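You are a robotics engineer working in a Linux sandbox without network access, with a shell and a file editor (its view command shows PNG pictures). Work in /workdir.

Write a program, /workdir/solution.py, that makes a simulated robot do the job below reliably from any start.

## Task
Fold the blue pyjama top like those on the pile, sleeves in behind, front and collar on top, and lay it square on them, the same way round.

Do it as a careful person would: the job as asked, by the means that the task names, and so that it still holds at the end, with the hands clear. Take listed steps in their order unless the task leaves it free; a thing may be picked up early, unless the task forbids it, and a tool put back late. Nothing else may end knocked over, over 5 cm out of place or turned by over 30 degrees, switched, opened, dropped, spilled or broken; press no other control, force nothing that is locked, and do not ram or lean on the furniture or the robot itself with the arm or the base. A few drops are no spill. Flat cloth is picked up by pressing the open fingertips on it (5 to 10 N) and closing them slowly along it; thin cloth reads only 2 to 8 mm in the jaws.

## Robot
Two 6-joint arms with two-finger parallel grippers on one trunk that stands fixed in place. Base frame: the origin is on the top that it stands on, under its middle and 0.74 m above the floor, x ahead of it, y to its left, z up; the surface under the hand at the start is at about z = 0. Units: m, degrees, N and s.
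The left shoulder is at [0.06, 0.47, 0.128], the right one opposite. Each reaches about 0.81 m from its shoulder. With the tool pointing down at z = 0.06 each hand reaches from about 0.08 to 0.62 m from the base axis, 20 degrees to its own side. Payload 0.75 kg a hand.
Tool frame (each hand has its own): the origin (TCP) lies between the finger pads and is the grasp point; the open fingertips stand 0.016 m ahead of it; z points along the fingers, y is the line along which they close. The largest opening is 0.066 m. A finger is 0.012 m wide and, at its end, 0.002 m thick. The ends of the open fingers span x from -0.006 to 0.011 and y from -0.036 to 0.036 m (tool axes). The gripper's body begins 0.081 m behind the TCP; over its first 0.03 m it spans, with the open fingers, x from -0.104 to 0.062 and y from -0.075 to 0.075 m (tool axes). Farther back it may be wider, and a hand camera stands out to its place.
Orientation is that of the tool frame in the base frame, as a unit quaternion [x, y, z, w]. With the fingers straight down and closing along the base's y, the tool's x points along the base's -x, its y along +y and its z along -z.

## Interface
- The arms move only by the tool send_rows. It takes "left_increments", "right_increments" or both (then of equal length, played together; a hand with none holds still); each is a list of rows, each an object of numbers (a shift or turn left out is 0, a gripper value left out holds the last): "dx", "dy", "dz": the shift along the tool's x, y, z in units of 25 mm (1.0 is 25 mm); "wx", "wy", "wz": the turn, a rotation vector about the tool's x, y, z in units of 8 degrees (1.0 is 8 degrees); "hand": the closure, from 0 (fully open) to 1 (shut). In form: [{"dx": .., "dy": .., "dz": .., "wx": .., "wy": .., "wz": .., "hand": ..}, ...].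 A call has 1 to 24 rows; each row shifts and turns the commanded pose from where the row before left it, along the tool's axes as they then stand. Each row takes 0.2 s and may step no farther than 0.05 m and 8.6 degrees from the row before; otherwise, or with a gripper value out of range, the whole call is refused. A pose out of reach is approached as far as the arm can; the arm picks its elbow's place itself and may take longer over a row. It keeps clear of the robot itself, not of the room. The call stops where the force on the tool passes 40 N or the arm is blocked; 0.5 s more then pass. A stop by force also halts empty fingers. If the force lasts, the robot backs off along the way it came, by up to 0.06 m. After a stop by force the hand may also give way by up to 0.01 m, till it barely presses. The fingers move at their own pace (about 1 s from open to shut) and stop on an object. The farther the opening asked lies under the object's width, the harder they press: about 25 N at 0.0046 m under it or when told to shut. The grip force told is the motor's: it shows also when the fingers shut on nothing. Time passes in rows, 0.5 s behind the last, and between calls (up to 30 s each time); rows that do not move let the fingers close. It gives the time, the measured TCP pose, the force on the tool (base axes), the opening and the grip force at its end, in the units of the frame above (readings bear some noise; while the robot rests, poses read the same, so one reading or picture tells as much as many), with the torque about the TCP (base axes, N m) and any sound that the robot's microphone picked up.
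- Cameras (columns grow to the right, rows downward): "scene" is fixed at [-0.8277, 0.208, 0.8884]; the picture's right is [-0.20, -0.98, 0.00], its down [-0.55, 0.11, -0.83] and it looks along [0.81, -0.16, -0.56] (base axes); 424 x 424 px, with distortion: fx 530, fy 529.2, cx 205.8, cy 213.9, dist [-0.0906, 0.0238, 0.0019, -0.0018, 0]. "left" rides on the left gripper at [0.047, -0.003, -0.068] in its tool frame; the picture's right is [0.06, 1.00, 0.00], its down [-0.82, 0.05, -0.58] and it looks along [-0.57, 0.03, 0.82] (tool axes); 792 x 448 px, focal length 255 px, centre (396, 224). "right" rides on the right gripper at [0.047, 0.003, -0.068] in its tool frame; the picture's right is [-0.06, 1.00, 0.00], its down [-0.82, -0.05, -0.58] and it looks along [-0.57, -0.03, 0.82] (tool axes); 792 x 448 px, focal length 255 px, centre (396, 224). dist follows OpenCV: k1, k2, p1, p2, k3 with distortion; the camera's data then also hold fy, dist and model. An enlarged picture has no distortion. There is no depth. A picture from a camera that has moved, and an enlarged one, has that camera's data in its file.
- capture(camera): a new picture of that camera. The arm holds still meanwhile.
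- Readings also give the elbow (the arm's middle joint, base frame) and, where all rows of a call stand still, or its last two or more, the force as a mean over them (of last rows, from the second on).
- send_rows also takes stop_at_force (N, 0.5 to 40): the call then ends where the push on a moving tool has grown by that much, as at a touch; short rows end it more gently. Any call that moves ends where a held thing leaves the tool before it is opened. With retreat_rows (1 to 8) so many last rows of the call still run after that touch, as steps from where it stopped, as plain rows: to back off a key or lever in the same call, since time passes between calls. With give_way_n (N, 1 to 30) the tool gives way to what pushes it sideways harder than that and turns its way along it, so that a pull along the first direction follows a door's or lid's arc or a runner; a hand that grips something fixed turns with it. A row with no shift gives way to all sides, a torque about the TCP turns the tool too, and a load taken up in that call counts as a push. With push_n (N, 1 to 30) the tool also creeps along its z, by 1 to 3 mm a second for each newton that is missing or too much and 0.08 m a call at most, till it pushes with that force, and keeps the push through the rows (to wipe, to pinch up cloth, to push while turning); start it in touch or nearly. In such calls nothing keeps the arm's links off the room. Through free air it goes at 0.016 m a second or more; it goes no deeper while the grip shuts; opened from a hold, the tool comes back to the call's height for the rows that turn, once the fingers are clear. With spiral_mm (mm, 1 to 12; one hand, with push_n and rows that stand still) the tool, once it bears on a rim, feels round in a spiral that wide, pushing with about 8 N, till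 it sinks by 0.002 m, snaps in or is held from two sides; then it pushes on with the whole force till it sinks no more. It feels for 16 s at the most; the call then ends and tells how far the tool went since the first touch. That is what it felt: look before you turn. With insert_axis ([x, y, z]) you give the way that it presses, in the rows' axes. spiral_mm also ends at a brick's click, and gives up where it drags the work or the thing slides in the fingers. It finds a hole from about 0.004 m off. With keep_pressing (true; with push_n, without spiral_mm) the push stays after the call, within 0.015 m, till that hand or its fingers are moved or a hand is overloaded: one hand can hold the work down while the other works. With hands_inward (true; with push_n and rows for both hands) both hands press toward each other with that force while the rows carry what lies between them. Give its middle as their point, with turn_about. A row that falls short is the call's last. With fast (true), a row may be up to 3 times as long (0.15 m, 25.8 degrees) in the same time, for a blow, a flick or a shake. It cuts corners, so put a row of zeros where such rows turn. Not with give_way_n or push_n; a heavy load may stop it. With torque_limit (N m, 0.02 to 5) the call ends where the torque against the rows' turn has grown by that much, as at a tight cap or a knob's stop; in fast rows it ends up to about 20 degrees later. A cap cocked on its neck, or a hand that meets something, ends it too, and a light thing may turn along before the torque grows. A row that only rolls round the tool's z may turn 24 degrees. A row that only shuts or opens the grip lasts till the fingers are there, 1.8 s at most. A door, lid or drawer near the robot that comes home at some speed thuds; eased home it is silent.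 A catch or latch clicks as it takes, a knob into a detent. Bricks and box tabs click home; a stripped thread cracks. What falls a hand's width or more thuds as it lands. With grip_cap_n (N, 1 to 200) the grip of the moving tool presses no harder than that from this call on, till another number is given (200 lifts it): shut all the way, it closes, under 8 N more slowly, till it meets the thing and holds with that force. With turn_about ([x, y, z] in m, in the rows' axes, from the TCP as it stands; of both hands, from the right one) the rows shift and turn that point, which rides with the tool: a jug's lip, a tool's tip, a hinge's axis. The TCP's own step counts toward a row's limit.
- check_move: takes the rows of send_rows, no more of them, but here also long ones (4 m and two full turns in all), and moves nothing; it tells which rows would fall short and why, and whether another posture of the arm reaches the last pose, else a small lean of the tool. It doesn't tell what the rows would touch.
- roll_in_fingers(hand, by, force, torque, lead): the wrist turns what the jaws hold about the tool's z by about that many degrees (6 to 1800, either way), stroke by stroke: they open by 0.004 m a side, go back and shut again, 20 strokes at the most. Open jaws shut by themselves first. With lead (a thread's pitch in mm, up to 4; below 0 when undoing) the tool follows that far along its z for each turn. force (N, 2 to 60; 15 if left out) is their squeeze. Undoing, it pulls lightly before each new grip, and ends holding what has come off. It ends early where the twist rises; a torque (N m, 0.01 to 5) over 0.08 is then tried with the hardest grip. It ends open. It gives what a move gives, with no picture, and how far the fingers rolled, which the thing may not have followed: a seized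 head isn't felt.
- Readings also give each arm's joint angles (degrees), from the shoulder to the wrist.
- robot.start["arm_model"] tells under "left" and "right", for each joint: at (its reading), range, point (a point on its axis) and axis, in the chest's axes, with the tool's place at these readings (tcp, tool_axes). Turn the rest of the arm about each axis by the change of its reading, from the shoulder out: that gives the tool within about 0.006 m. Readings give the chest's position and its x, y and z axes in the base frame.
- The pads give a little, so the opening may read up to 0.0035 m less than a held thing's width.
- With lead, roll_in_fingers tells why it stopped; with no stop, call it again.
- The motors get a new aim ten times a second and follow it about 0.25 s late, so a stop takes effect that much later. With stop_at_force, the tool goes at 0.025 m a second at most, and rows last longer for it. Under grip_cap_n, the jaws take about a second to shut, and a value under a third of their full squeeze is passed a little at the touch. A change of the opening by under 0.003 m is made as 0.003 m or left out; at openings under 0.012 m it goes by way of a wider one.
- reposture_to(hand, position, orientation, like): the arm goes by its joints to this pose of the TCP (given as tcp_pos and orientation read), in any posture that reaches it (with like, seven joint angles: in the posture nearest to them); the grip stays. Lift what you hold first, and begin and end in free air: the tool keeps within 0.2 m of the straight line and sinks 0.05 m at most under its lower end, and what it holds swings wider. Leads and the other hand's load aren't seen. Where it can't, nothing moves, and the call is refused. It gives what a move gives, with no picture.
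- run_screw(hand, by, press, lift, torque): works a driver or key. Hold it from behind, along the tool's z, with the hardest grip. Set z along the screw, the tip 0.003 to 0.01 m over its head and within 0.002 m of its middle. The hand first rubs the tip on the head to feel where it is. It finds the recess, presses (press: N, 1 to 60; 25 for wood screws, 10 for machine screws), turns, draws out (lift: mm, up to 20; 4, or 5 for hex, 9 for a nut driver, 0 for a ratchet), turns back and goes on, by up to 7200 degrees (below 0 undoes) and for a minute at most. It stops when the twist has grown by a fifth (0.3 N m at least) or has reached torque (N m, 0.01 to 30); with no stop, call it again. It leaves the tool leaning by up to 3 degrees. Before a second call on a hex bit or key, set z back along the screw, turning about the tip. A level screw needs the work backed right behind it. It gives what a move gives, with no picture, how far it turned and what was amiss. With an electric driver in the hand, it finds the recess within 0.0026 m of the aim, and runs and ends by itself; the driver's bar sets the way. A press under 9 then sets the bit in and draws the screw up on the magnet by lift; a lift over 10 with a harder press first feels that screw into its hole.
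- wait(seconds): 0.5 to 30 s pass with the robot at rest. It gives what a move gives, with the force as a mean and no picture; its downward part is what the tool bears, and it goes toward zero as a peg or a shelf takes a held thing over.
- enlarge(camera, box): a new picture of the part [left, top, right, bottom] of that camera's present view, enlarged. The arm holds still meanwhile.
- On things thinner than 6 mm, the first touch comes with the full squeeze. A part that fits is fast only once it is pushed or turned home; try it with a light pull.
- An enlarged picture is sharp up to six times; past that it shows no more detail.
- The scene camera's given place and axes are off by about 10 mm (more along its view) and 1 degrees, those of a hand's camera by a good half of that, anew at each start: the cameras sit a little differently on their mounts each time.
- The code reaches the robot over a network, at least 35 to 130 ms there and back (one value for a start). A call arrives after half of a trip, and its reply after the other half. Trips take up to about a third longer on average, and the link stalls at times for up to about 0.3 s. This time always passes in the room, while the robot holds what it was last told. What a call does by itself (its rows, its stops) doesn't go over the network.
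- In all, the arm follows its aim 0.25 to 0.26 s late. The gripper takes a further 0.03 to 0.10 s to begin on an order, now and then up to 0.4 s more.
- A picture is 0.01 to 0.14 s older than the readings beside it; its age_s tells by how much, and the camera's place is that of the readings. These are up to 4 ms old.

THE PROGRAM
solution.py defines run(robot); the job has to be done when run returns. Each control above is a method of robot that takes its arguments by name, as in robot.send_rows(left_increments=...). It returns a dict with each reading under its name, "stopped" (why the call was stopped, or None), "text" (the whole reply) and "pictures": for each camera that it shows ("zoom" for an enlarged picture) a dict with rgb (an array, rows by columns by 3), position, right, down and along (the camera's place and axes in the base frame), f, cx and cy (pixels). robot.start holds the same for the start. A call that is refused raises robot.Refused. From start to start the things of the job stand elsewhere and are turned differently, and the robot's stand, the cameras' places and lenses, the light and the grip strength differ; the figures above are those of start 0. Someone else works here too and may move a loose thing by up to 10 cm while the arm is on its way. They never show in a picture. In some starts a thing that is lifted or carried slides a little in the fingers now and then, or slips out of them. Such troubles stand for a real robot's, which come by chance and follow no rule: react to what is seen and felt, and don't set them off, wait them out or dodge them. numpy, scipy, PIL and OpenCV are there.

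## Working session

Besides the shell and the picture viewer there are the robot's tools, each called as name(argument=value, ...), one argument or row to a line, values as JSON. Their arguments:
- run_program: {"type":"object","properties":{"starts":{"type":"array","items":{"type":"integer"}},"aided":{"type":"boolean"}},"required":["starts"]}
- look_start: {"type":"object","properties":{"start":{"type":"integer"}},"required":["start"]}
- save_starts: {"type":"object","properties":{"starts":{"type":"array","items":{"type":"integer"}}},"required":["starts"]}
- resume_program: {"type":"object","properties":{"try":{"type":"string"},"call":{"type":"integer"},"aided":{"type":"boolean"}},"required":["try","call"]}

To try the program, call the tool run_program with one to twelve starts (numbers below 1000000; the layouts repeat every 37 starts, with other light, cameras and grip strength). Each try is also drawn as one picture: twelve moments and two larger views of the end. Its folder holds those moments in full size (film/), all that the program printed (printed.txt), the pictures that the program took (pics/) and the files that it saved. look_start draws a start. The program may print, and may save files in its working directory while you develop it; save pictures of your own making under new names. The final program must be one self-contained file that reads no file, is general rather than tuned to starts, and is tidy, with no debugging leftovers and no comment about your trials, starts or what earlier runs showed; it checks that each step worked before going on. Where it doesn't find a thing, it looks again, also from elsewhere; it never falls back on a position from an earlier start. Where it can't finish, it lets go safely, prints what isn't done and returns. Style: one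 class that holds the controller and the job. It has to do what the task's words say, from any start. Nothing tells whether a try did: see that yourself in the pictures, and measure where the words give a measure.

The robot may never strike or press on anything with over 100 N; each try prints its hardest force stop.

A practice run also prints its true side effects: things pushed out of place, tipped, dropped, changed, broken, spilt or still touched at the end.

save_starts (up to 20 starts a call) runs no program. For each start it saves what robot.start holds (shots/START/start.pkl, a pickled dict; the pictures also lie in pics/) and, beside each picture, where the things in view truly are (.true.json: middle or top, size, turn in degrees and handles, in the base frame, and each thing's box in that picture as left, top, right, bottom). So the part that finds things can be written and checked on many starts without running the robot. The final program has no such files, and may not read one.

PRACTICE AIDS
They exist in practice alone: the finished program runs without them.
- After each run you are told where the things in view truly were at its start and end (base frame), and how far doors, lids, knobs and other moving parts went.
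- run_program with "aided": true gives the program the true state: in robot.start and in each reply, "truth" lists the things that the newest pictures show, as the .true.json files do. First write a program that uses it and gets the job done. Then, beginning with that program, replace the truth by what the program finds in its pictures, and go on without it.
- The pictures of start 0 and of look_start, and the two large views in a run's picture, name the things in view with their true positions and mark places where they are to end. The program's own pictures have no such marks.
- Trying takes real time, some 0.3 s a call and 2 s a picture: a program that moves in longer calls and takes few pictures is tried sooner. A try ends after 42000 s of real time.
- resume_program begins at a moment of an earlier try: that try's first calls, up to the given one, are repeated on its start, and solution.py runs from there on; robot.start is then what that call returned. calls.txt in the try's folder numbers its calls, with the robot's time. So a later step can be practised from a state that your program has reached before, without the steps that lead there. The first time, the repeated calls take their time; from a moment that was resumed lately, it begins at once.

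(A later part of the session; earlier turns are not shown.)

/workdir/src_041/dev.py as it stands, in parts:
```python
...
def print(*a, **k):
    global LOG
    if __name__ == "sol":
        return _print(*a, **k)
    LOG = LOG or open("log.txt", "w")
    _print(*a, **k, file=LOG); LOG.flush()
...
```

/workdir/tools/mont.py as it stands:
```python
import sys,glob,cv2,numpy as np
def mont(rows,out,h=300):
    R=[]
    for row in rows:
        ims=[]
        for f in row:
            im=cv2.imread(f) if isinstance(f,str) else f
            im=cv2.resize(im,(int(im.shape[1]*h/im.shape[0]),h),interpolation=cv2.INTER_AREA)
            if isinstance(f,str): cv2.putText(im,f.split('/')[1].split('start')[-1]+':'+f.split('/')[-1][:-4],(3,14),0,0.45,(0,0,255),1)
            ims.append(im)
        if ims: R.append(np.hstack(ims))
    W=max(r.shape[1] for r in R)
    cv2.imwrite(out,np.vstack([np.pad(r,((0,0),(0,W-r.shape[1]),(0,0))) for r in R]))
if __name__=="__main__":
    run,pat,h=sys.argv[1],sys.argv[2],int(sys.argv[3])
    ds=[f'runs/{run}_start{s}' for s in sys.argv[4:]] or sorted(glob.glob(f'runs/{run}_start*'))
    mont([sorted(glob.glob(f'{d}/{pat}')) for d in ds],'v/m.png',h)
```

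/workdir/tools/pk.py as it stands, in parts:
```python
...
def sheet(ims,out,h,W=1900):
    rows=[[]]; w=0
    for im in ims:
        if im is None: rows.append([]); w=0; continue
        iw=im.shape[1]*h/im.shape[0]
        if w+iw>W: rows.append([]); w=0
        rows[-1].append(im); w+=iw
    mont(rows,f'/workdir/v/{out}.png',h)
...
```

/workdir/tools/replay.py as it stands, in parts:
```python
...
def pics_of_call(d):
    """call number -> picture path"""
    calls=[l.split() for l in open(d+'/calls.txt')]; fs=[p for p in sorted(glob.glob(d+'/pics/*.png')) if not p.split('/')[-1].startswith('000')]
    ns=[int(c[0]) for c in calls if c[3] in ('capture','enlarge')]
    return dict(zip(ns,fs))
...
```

run_program(
  starts=[1043,1047,1049,1057,1066,1065,1071,1041,1058,1048,1060,1038],
  aided=false,
)

```text
start 1043: the program ran to its end; ended at 359 s after 279 calls; force stops 0; side effects: none; picture: runs/041_start1043/film.png
truly, at the start (base frame, m): blue pyjama top middle [0.28, -0.08, 0.028], its own corners (two of the hem, then the upper outer ends) [[0.293, -0.174, 0.004], [0.201, 0.015, 0.002], [0.283, -0.062, 0.001], [0.301, -0.068, 0.001]], the middle of its top edge [0.204, -0.076, 0.002], 15% lying open; folded pink pyjama top middle [0.305, 0.389, 0.039], turned 118.0 degrees; folded green pyjama top middle [0.313, 0.37, 0.013], turned 115.0 degrees
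truly, at the end (base frame, m): blue pyjama top middle [0.317, 0.382, 0.068], its own corners (two of the hem, then the upper outer ends) [[0.371, 0.351, 0.055], [0.312, 0.399, 0.067], [0.234, 0.404, 0.054], [0.29, 0.297, 0.053]], the middle of its top edge [0.225, 0.335, 0.059], 22% lying open; folded pink pyjama top middle [0.307, 0.382, 0.039], turned 125.0 degrees
truly, parts that move: dial turns from 0 (shut) to 355 (open) degrees: 0 at the start, 0 to 0 on the way, 0 at the end

start 1047: the program ran to its end; ended at 143 s after 136 calls; force stops 0; side effects: none; picture: runs/041_start1047/film.png
truly, at the start (base frame, m): blue pyjama top middle [0.237, 0.094, 0.028], its own corners (two of the hem, then the upper outer ends) [[0.217, 0.0, 0.004], [0.195, 0.209, 0.002], [0.245, 0.109, 0.001], [0.26, 0.097, 0.001]], the middle of its top edge [0.167, 0.123, 0.002], 16% lying open; folded pink pyjama top middle [0.295, 0.447, 0.039], turned 77.0 degrees; folded green pyjama top middle [0.283, 0.438, 0.013], turned 74.0 degrees
truly, at the end (base frame, m): blue pyjama top middle [0.304, -0.171, 0.007], its own corners (two of the hem, then the upper outer ends) [[0.331, -0.382, 0.011], [0.389, -0.008, 0.015], [0.212, -0.008, 0.008], [0.222, -0.325, 0.006]], the middle of its top edge [0.172, -0.165, 0.006], 52% lying open; folded pink pyjama top middle [0.295, 0.447, 0.039], turned 77.0 degrees; folded green pyjama top middle [0.283, 0.438, 0.013], turned 74.0 degrees
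The blue top does not lie neatly on the pile: the hands cannot reach there together.

start 1049: the program ran to its end; ended at 148 s after 140 calls; force stops 0; side effects: none; picture: runs/041_start1049/film.png
truly, at the start (base frame, m): blue pyjama top middle [0.308, 0.023, 0.028], its own corners (two of the hem, then the upper outer ends) [[0.283, -0.069, 0.004], [0.271, 0.14, 0.002], [0.317, 0.038, 0.001], [0.331, 0.025, 0.001]], the middle of its top edge [0.239, 0.056, 0.002], 16% lying open; folded pink pyjama top middle [0.319, 0.518, 0.039], turned 111.0 degrees; folded green pyjama top middle [0.329, 0.498, 0.013], turned 108.0 degrees
truly, at the end (base frame, m): blue pyjama top middle [0.297, -0.17, 0.008], its own corners (two of the hem, then the upper outer ends) [[0.319, -0.386, 0.011], [0.368, 0.016, 0.028], [0.204, -0.01, 0.004], [0.218, -0.323, 0.012]], the middle of its top edge [0.172, -0.163, 0.006], 51% lying open; folded pink pyjama top middle [0.319, 0.518, 0.039], turned 111.0 degrees; folded green pyjama top middle [0.329, 0.498, 0.013], turned 108.0 degrees
The blue top does not lie neatly on the pile: the hands cannot reach there together.

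start 1057: the program ran to its end; ended at 136 s after 128 calls; force stops 0; side effects: none; picture: runs/041_start1057/film.png
truly, at the start (base frame, m): blue pyjama top middle [0.277, 0.083, 0.028], its own corners (two of the hem, then the upper outer ends) [[0.279, -0.013, 0.004], [0.209, 0.185, 0.002], [0.281, 0.099, 0.001], [0.299, 0.091, 0.001]], the middle of its top edge [0.202, 0.095, 0.002], 16% lying open; folded pink pyjama top middle [0.299, 0.515, 0.039], turned 107.0 degrees; folded green pyjama top middle [0.308, 0.496, 0.013], turned 105.0 degrees
truly, at the end (base frame, m): blue pyjama top middle [0.306, -0.173, 0.007], its own corners (two of the hem, then the upper outer ends) [[0.327, -0.393, 0.011], [0.4, -0.002, 0.012], [0.212, -0.007, 0.004], [0.227, -0.328, 0.006]], the middle of its top edge [0.175, -0.165, 0.006], 52% lying open; folded pink pyjama top middle [0.299, 0.515, 0.039], turned 107.0 degrees; folded green pyjama top middle [0.308, 0.496, 0.013], turned 105.0 degrees
The blue top does not lie neatly on the pile: the hands cannot reach there together.

start 1066: the program ran to its end; ended at 143 s after 136 calls; force stops 0; side effects: none; picture: runs/041_start1066/film.png
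truly, at the start (base frame, m): blue pyjama top middle [0.266, -0.006, 0.028], its own corners (two of the hem, then the upper outer ends) [[0.256, -0.101, 0.004], [0.211, 0.104, 0.002], [0.272, 0.01, 0.001], [0.289, 0.0, 0.001]], the middle of its top edge [0.193, 0.015, 0.002], 16% lying open; folded pink pyjama top middle [0.313, 0.413, 0.039], turned 59.0 degrees; folded green pyjama top middle [0.297, 0.41, 0.013], turned 56.0 degrees
truly, at the end (base frame, m): blue pyjama top middle [0.311, -0.17, 0.008], its own corners (two of the hem, then the upper outer ends) [[0.325, -0.396, 0.009], [0.372, 0.026, 0.045], [0.222, -0.006, 0.007], [0.228, -0.323, 0.005]], the middle of its top edge [0.18, -0.162, 0.006], 50% lying open; folded pink pyjama top middle [0.313, 0.413, 0.039], turned 59.0 degrees; folded green pyjama top middle [0.297, 0.41, 0.013], turned 56.0 degrees
The blue top does not lie neatly on the pile: the hands cannot reach there together.

start 1065: the program ran to its end; ended at 391 s after 291 calls; force stops 0; side effects: none; picture: runs/041_start1065/film.png
truly, at the start (base frame, m): blue pyjama top middle [0.238, -0.116, 0.028], its own corners (two of the hem, then the upper outer ends) [[0.236, -0.212, 0.004], [0.174, -0.012, 0.002], [0.243, -0.1, 0.001], [0.26, -0.108, 0.001]], the middle of its top edge [0.164, -0.101, 0.002], 16% lying open; folded pink pyjama top middle [0.276, 0.182, 0.039], turned 84.0 degrees; folded green pyjama top middle [0.266, 0.17, 0.013], turned 82.0 degrees
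truly, at the end (base frame, m): blue pyjama top middle [0.296, 0.179, 0.066], its own corners (two of the hem, then the upper outer ends) [[0.361, 0.148, 0.056], [0.309, 0.211, 0.055], [0.226, 0.243, 0.053], [0.213, 0.09, 0.052]], the middle of its top edge [0.182, 0.186, 0.058], 24% lying open
truly, parts that move: dial turns from 0 (shut) to 355 (open) degrees: 0 at the start, 0 to 0 on the way, 0 at the end

start 1071: the program ran to its end; ended at 314 s after 249 calls; force stops 0; side effects: none; picture: runs/041_start1071/film.png
truly, at the start (base frame, m): blue pyjama top middle [0.154, 0.159, 0.028], its own corners (two of the hem, then the upper outer ends) [[0.186, 0.249, 0.004], [0.182, 0.04, 0.002], [0.144, 0.145, 0.001], [0.131, 0.158, 0.001]], the middle of its top edge [0.22, 0.121, 0.002], 16% lying open; dial middle [0.548, -0.54, 0.048], turned to 0.0 degrees (shut 0.0, open 355.0); kitchen timer middle [0.548, -0.54, 0.017], turned -105.0 degrees; folded pink pyjama top middle [0.249, -0.135, 0.039], turned -64.0 degrees; folded green pyjama top middle [0.241, -0.116, 0.013], turned -67.0 degrees
truly, at the end (base frame, m): blue pyjama top middle [0.241, -0.138, 0.067], its own corners (two of the hem, then the upper outer ends) [[0.255, -0.082, 0.055], [0.25, -0.176, 0.06], [0.321, -0.165, 0.058], [0.265, -0.035, 0.053]], the middle of its top edge [0.333, -0.084, 0.057], 22% lying open; dial middle [0.548, -0.54, 0.048], turned to 0.0 degrees (shut 0.0, open 355.0); kitchen timer middle [0.548, -0.54, 0.017], turned -105.0 degrees
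truly, parts that move: dial turns from 0 (shut) to 355 (open) degrees: 0 at the start, 0 to 0 on the way, 0 at the end

start 1041: the program ran to its end; ended at 393 s after 293 calls; force stops 0; side effects: none; picture: runs/041_start1041/film.png
truly, at the start (base frame, m): blue pyjama top middle [0.138, -0.219, 0.028], its own corners (two of the hem, then the upper outer ends) [[0.1, -0.307, 0.004], [0.118, -0.098, 0.002], [0.148, -0.205, 0.001], [0.161, -0.22, 0.001]], the middle of its top edge [0.074, -0.177, 0.002], 16% lying open; folded pink pyjama top middle [0.195, 0.204, 0.039], turned 72.0 degrees; folded green pyjama top middle [0.182, 0.197, 0.013], turned 69.0 degrees
truly, at the end (base frame, m): blue pyjama top middle [0.214, 0.208, 0.069], its own corners (two of the hem, then the upper outer ends) [[0.194, 0.178, 0.057], [0.244, 0.246, 0.057], [0.163, 0.282, 0.053], [0.141, 0.189, 0.064]], the middle of its top edge [0.113, 0.233, 0.059], 22% lying open
truly, parts that move: dial turns from 0 (shut) to 355 (open) degrees: 0 at the start, 0 to 0 on the way, 0 at the end

start 1058: the program ran to its end; ended at 444 s after 353 calls; force stops 1, the hardest at 40 N; side effects: none; picture: runs/041_start1058/film.png
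truly, at the start (base frame, m): blue pyjama top middle [0.153, -0.102, 0.028], its own corners (two of the hem, then the upper outer ends) [[0.118, -0.191, 0.004], [0.129, 0.018, 0.002], [0.163, -0.088, 0.001], [0.176, -0.102, 0.001]], the middle of its top edge [0.088, -0.062, 0.002], 16% lying open; folded pink pyjama top middle [0.156, 0.224, 0.039], turned 109.0 degrees; folded green pyjama top middle [0.166, 0.205, 0.013], turned 106.0 degrees
truly, at the end (base frame, m): blue pyjama top middle [0.169, 0.229, 0.065], its own corners (two of the hem, then the upper outer ends) [[0.026, 0.204, 0.006], [0.137, 0.282, 0.056], [0.083, 0.257, 0.053], [0.131, 0.129, 0.054]], the middle of its top edge [0.07, 0.202, 0.063], 26% lying open
The blue top does not lie neatly on the pile.

start 1048: the program ran to its end; ended at 410 s after 334 calls; force stops 0; side effects: none; picture: runs/041_start1048/film.png
truly, at the start (base frame, m): blue pyjama top middle [0.086, 0.14, 0.028], its own corners (two of the hem, then the upper outer ends) [[0.085, 0.236, 0.004], [0.152, 0.037, 0.002], [0.081, 0.124, 0.001], [0.064, 0.132, 0.001]], the middle of its top edge [0.161, 0.127, 0.002], 15% lying open; dial middle [0.448, -0.64, 0.048], turned to 0.0 degrees (shut 0.0, open 355.0); kitchen timer middle [0.448, -0.64, 0.017], turned -105.0 degrees; folded pink pyjama top middle [0.119, -0.229, 0.039], turned -92.0 degrees; folded green pyjama top middle [0.125, -0.216, 0.013], turned -94.0 degrees
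truly, at the end (base frame, m): blue pyjama top middle [0.105, -0.228, 0.067], its own corners (two of the hem, then the upper outer ends) [[0.121, -0.176, 0.056], [0.086, -0.273, 0.063], [0.175, -0.281, 0.061], [0.188, -0.149, 0.053]], the middle of its top edge [0.214, -0.226, 0.052], 21% lying open; dial middle [0.448, -0.64, 0.048], turned to 0.0 degrees (shut 0.0, open 355.0); kitchen timer middle [0.448, -0.64, 0.017], turned -105.0 degrees
truly, parts that move: dial turns from 0 (shut) to 355 (open) degrees: 0 at the start, 0 to 0 on the way, 0 at the end

start 1060: the program ran to its end; ended at 444 s after 345 calls; force stops 0; side effects: pyjama pile was pushed out of place; picture: runs/041_start1060/film.png
truly, at the start (base frame, m): blue pyjama top middle [0.176, 0.076, 0.028], its own corners (two of the hem, then the upper outer ends) [[0.178, 0.172, 0.004], [0.24, -0.028, 0.002], [0.171, 0.06, 0.001], [0.154, 0.068, 0.001]], the middle of its top edge [0.25, 0.061, 0.002], 15% lying open; dial middle [0.548, -0.64, 0.048], turned to 0.0 degrees (shut 0.0, open 355.0); kitchen timer middle [0.548, -0.64, 0.017], turned -105.0 degrees; folded pink pyjama top middle [0.255, -0.26, 0.039], turned -111.0 degrees; folded green pyjama top middle [0.269, -0.253, 0.013], turned -114.0 degrees
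truly, at the end (base frame, m): blue pyjama top middle [0.205, -0.1, 0.067], its own corners (two of the hem, then the upper outer ends) [[0.162, -0.074, 0.056], [0.222, -0.149, 0.06], [0.293, -0.084, 0.065], [0.18, -0.008, 0.061]], the middle of its top edge [0.262, -0.011, 0.058], 21% lying open; dial middle [0.548, -0.64, 0.048], turned to 0.0 degrees (shut 0.0, open 355.0); kitchen timer middle [0.548, -0.64, 0.017], turned -105.0 degrees
truly, parts that move: dial turns from 0 (shut) to 355 (open) degrees: 0 at the start, 0 to 0 on the way, 0 at the end
The pile is not back in its place.

start 1038: the program ran to its end; ended at 420 s after 324 calls; force stops 0; side effects: none; picture: runs/041_start1038/film.png
truly, at the start (base frame, m): blue pyjama top middle [0.185, -0.13, 0.028], its own corners (two of the hem, then the upper outer ends) [[0.204, -0.223, 0.004], [0.101, -0.04, 0.002], [0.187, -0.112, 0.001], [0.205, -0.117, 0.001]], the middle of its top edge [0.109, -0.13, 0.002], 15% lying open; folded pink pyjama top middle [0.228, 0.276, 0.039], turned 74.0 degrees; folded green pyjama top middle [0.215, 0.268, 0.013], turned 71.0 degrees
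truly, at the end (base frame, m): blue pyjama top middle [0.25, 0.271, 0.07], its own corners (two of the hem, then the upper outer ends) [[0.238, 0.211, 0.057], [0.27, 0.275, 0.061], [0.199, 0.334, 0.055], [0.163, 0.255, 0.053]], the middle of its top edge [0.15, 0.292, 0.06], 21% lying open; folded pink pyjama top middle [0.235, 0.283, 0.039], turned 78.0 degrees; folded green pyjama top middle [0.227, 0.274, 0.013], turned 76.0 degrees
truly, parts that move: dial turns from 0 (shut) to 355 (open) degrees: 0 at the start, 0 to 0 on the way, 0 at the end
```

```bash
cd /workdir; ls runs/041_start1047 runs/041_start1047/pics | head -70 | tr '\n' ' '; tail -32 runs/041_start1047/calls.txt | tr '\n' ';'; cat tools/replay.py | head -40
```

```text
runs/041_start1047: calls.txt film film.png pics printed.txt solution.py  runs/041_start1047/pics: 000_left.json 000_left.png 000_right.json 000_right.png 000_scene.json 000_scene.png 002_left.json 002_left.png 003_zoom.json 003_zoom.png 004_right.json 004_right.png 009_left.json 009_left.png 010_zoom.json 010_zoom.png 013_left.json 013_left.png 014_zoom.json 014_zoom.png 018_left.json 018_left.png 019_zoom.json 019_zoom.png 022_left.json 022_left.png 023_zoom.json 023_zoom.png 027_left.json 027_left.png 028_zoom.json 028_zoom.png 032_left.json 032_left.png 033_zoom.json 033_zoom.png 036_left.json 036_left.png 037_zoom.json 037_zoom.png 041_left.json 041_left.png 042_zoom.json 042_zoom.png 046_left.json 046_left.png 047_zoom.json 047_zoom.png 050_left.json 050_left.png 051_zoom.json 051_zoom.png 056_right.json 056_right.png 057_zoom.json 057_zoom.png 061_right.json 061_right.png 062_zoom.json 062_zoom.png 065_right.json 105 101.9 s send_rows;106 104.1 s send_rows;107 105.3 s send_rows;108 107.4 s send_rows;109 108.5 s wait;110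 108.6 s capture;111 108.8 s capture;112 110.3 s send_rows;113 111.5 s wait;114 111.6 s capture;115 111.8 s capture;116 114.8 s send_rows;117 116.1 s send_rows;118 116.9 s send_rows;119 124.1 s send_rows;120 126.2 s send_rows;121 127.6 s send_rows;122 128.8 s send_rows;123 131.5 s send_rows;124 132.6 s wait;125 132.7 s capture;126 132.9 s capture;127 134.4 s send_rows;128 135.6 s wait;129 135.7 s capture;130 135.9 s capture;131 138.1 s send_rows;132 139.2 s wait;133 139.3 s capture;134 139.4 s enlarge;135 141.9 s send_rows;136 143.0 s send_rows;"""Offline views from a try's pictures."""
import sys,glob,json,pickle,numpy as np,cv2
sys.path.insert(0,'/workdir/tools'); import sol
def folder(run,s,k=-1):
    d=f'/workdir/runs/{run}_start{s}'; c=pickle.load(open(sorted(glob.glob(d+'/k*.pkl'))[k],'rb'))
    f=sol.Folder.__new__(sol.Folder); f.__dict__.update(c); f.brightest={h:v.astype('f4')/100 for h,v in c['brightest'].items()}; f.dir=d; f.mosaic=f.mosaic.astype('f4')/180
    return f
def picture(path):
    j=json.load(open(path[:-4]+'.json'))
    return dict(rgb=cv2.imread(path)[...,::-1].copy(),position=np.array(j['position']),right=j['right'],down=j['down'],along=j['along'],f=j['f'],cx=j['cx'],cy=j['cy'])
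def view(f,path,hand=None):
    hand=hand or ('left' if 'left' in path.split('/')[-1] else 'right'); pic=picture(path)
    class R:
        def capture(s,camera): return dict(pictures={hand:pic})
    f.robot=R(); return sol.Folder.look(f,hand)
def pics_of_call(d):
    """call number -> picture path"""
    calls=[l.split() for l in open(d+'/calls.txt')]; fs=[p for p in sorted(glob.glob(d+'/pics/*.png')) if not p.split('/')[-1].startswith('000')]
    ns=[int(c[0]) for c in calls if c[3] in ('capture','enlarge')]
    return dict(zip(ns,fs))
def survey_views(run,s,k):
    f=folder(run,s,k); P=pics_of_call(f.dir); return f,[view(f,P[n]) for n in sorted(P) if n<=f.n][-4:] if 0 else [view(f,P[n]) for n in [n for n in sorted(P) if n<=f.n][-4:]]
```

View /workdir/runs/041_start1047/film.png

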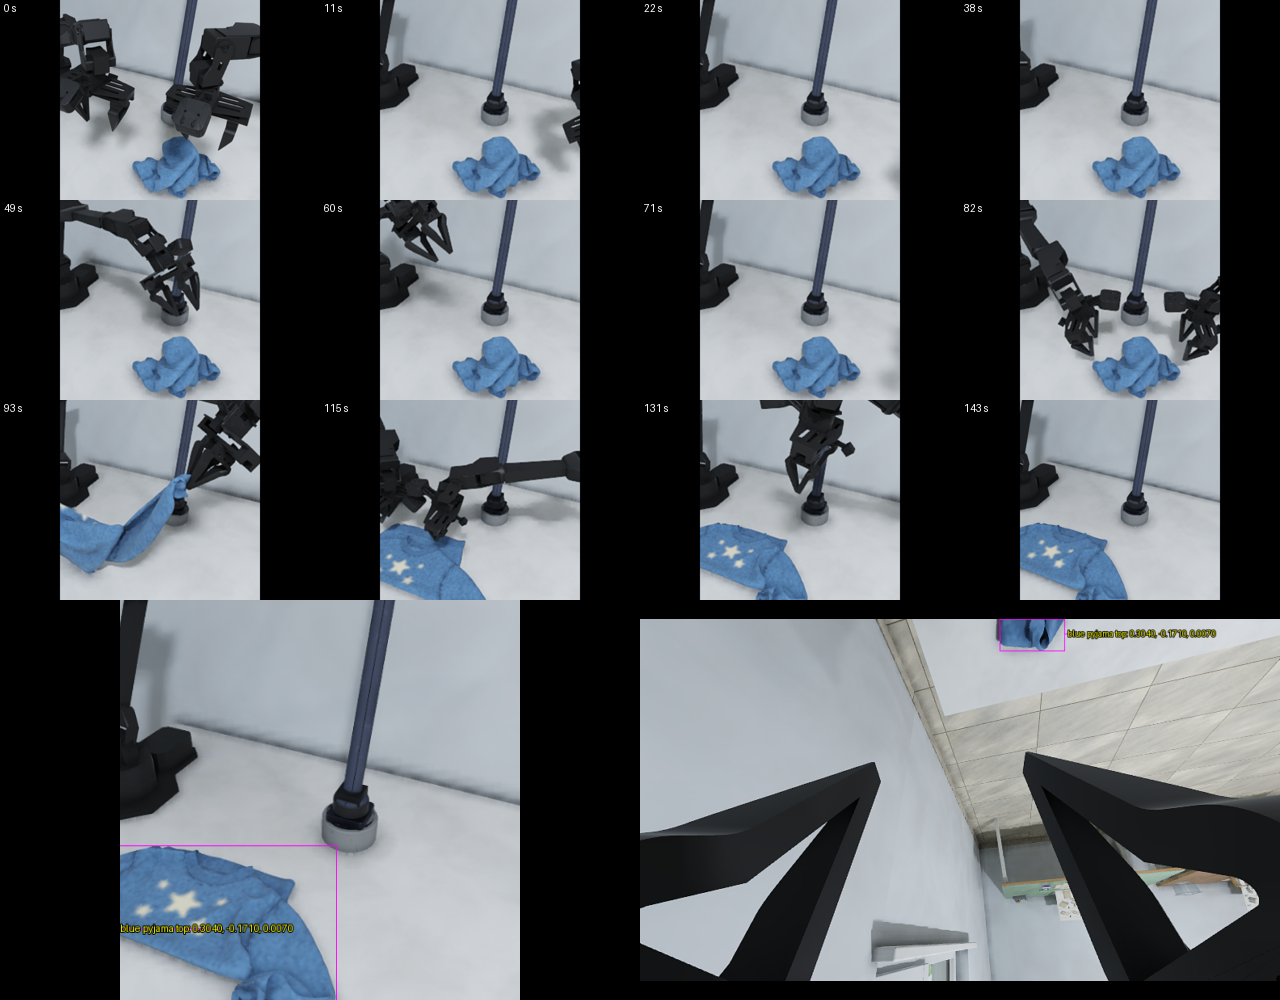

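```bash
cd /workdir && cat > tools/fp.py <<'E'
"""fp.py RUN start first_call out [last_call]: the hand pictures of a try from a call on."""
import sys,glob,cv2; sys.path.insert(0,'/workdir/tools')
from pk import sheet
from replay import pics_of_call
run,s,a,out=sys.argv[1],sys.argv[2],int(sys.argv[3]),sys.argv[4]; b=int(sys.argv[5]) if len(sys.argv)>5 else 9999
ims=[]
for n,f in pics_of_call(f'/workdir/runs/{run}_start{s}').items():
    if a<=n<=b:
        im=cv2.imread(f); cv2.putText(im,f"{s} #{n} {f.split('/')[-1][4:-4]}",(5,40),0,1.3,(0,0,255),3); ims.append(im)
print(len(ims)); sheet(ims,out,int(sys.argv[6]) if len(sys.argv)>6 else 210)
E
python3 tools/fp.py 041 1060 225 m; python3 tools/fp.py 041 1058 215 n; awk '$4!="send_rows" && $1>190 {printf "%s:%s:%s ",$1,$2,substr($4,1,1)}' runs/041_start1060/calls.txt
```

```text
16
16
203:216.7:w 204:216.8:c 205:216.9:c 207:219.5:w 208:219.5:c 209:219.7:c 218:244.0:w 219:244.1:c 220:244.2:c 222:246.7:w 223:246.8:c 224:246.9:c 226:250.3:w 227:250.4:c 228:250.4:e 236:278.5:w 245:297.3:w 246:297.4:c 258:310.2:w 259:310.3:c 266:323.0:w 267:323.1:c 273:336.6:w 274:336.6:c 280:346.3:w 281:346.4:c 287:356.3:w 288:356.4:c 294:365.8:w 295:365.9:c 301:376.2:w 302:376.2:c 308:386.8:w 309:386.8:c 315:398.6:w 316:398.6:c 322:409.5:w 323:409.6:c 329:420.4:w 330:420.5:c 336:430.6:w 337:430.7:c 343:440.7:w 344:440.7:c 
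```

View /workdir/v/m.png

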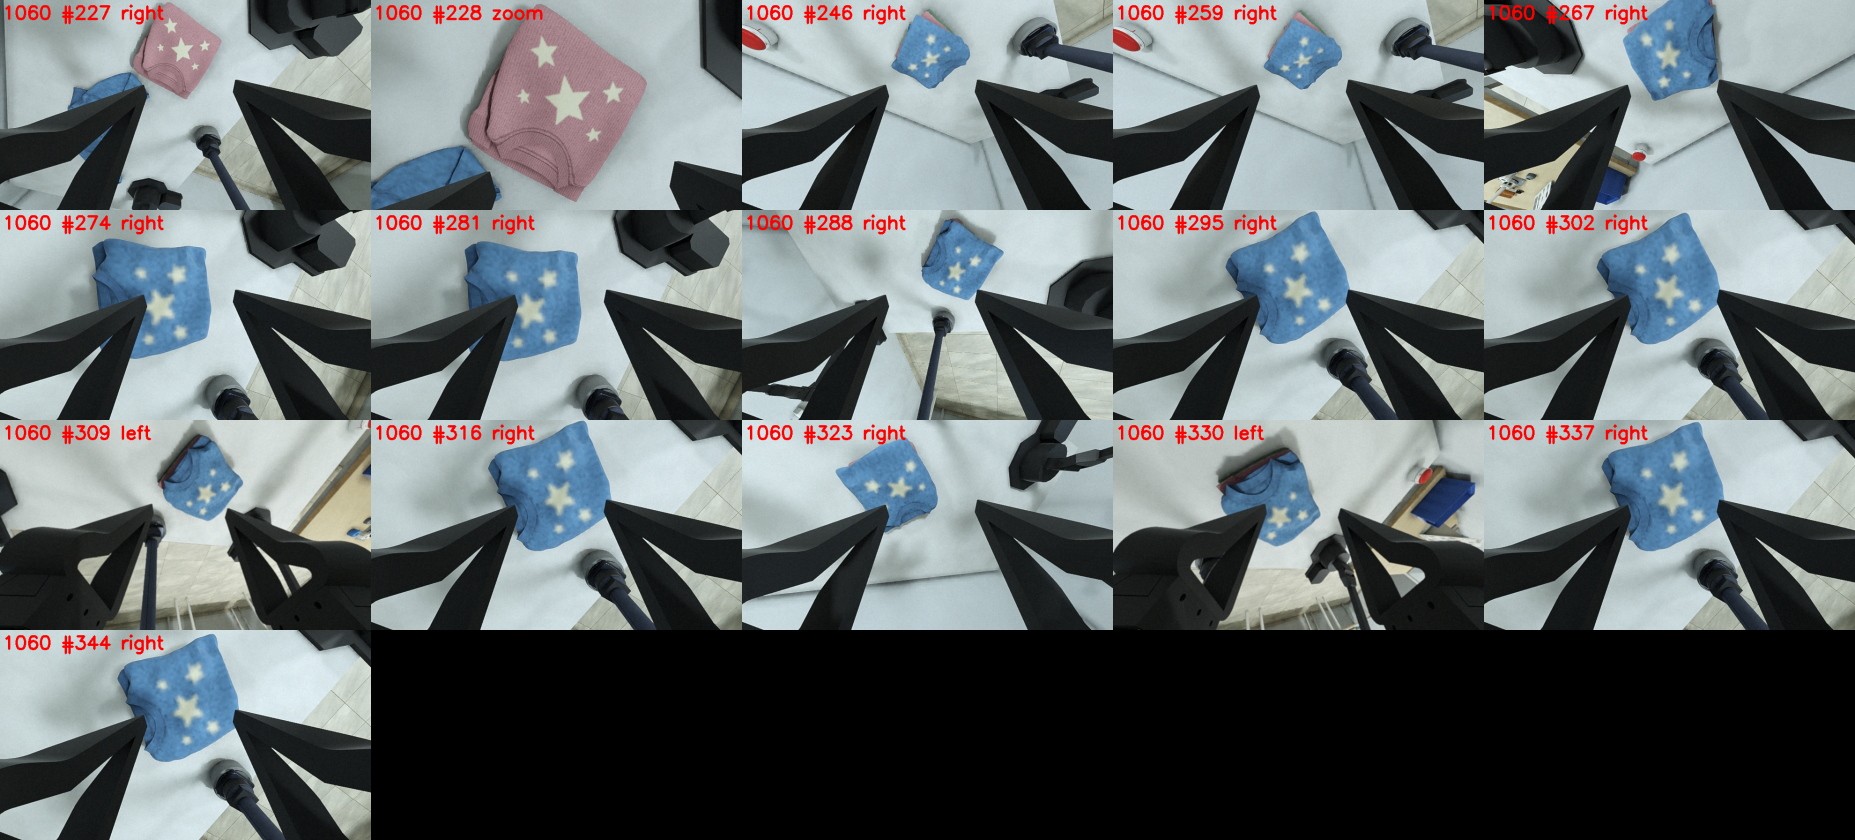

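```bash
cd /workdir && ls && wc -l src/*.py
```

```text
__pycache__
build.sh
final.sh
old
pics
queue.txt
runs
shots
solution.py
src
src_017
src_022
src_024
src_025
src_027
src_028
src_041
start0
tools
v
   427 src/a_head.py
   517 src/b_ctrl.py
   114 src/c1_push.py
   113 src/c2_spread.py
   138 src/c3_fold.py
   198 src/dev.py
    27 src/e10.py
     8 src/e11.py
    26 src/e12.py
    27 src/e13.py
    12 src/e14.py
    26 src/e15.py
    15 src/e16.py
    12 src/e17.py
    17 src/e18.py
    20 src/e19.py
    11 src/e20.py
    12 src/e21.py
    15 src/e22.py
    18 src/e23.py
    22 src/e4.py
    27 src/e5.py
    90 src/e6.py
   112 src/e7.py
    69 src/e8.py
    31 src/e9.py
     4 src/z_run.py
  2108 total
```

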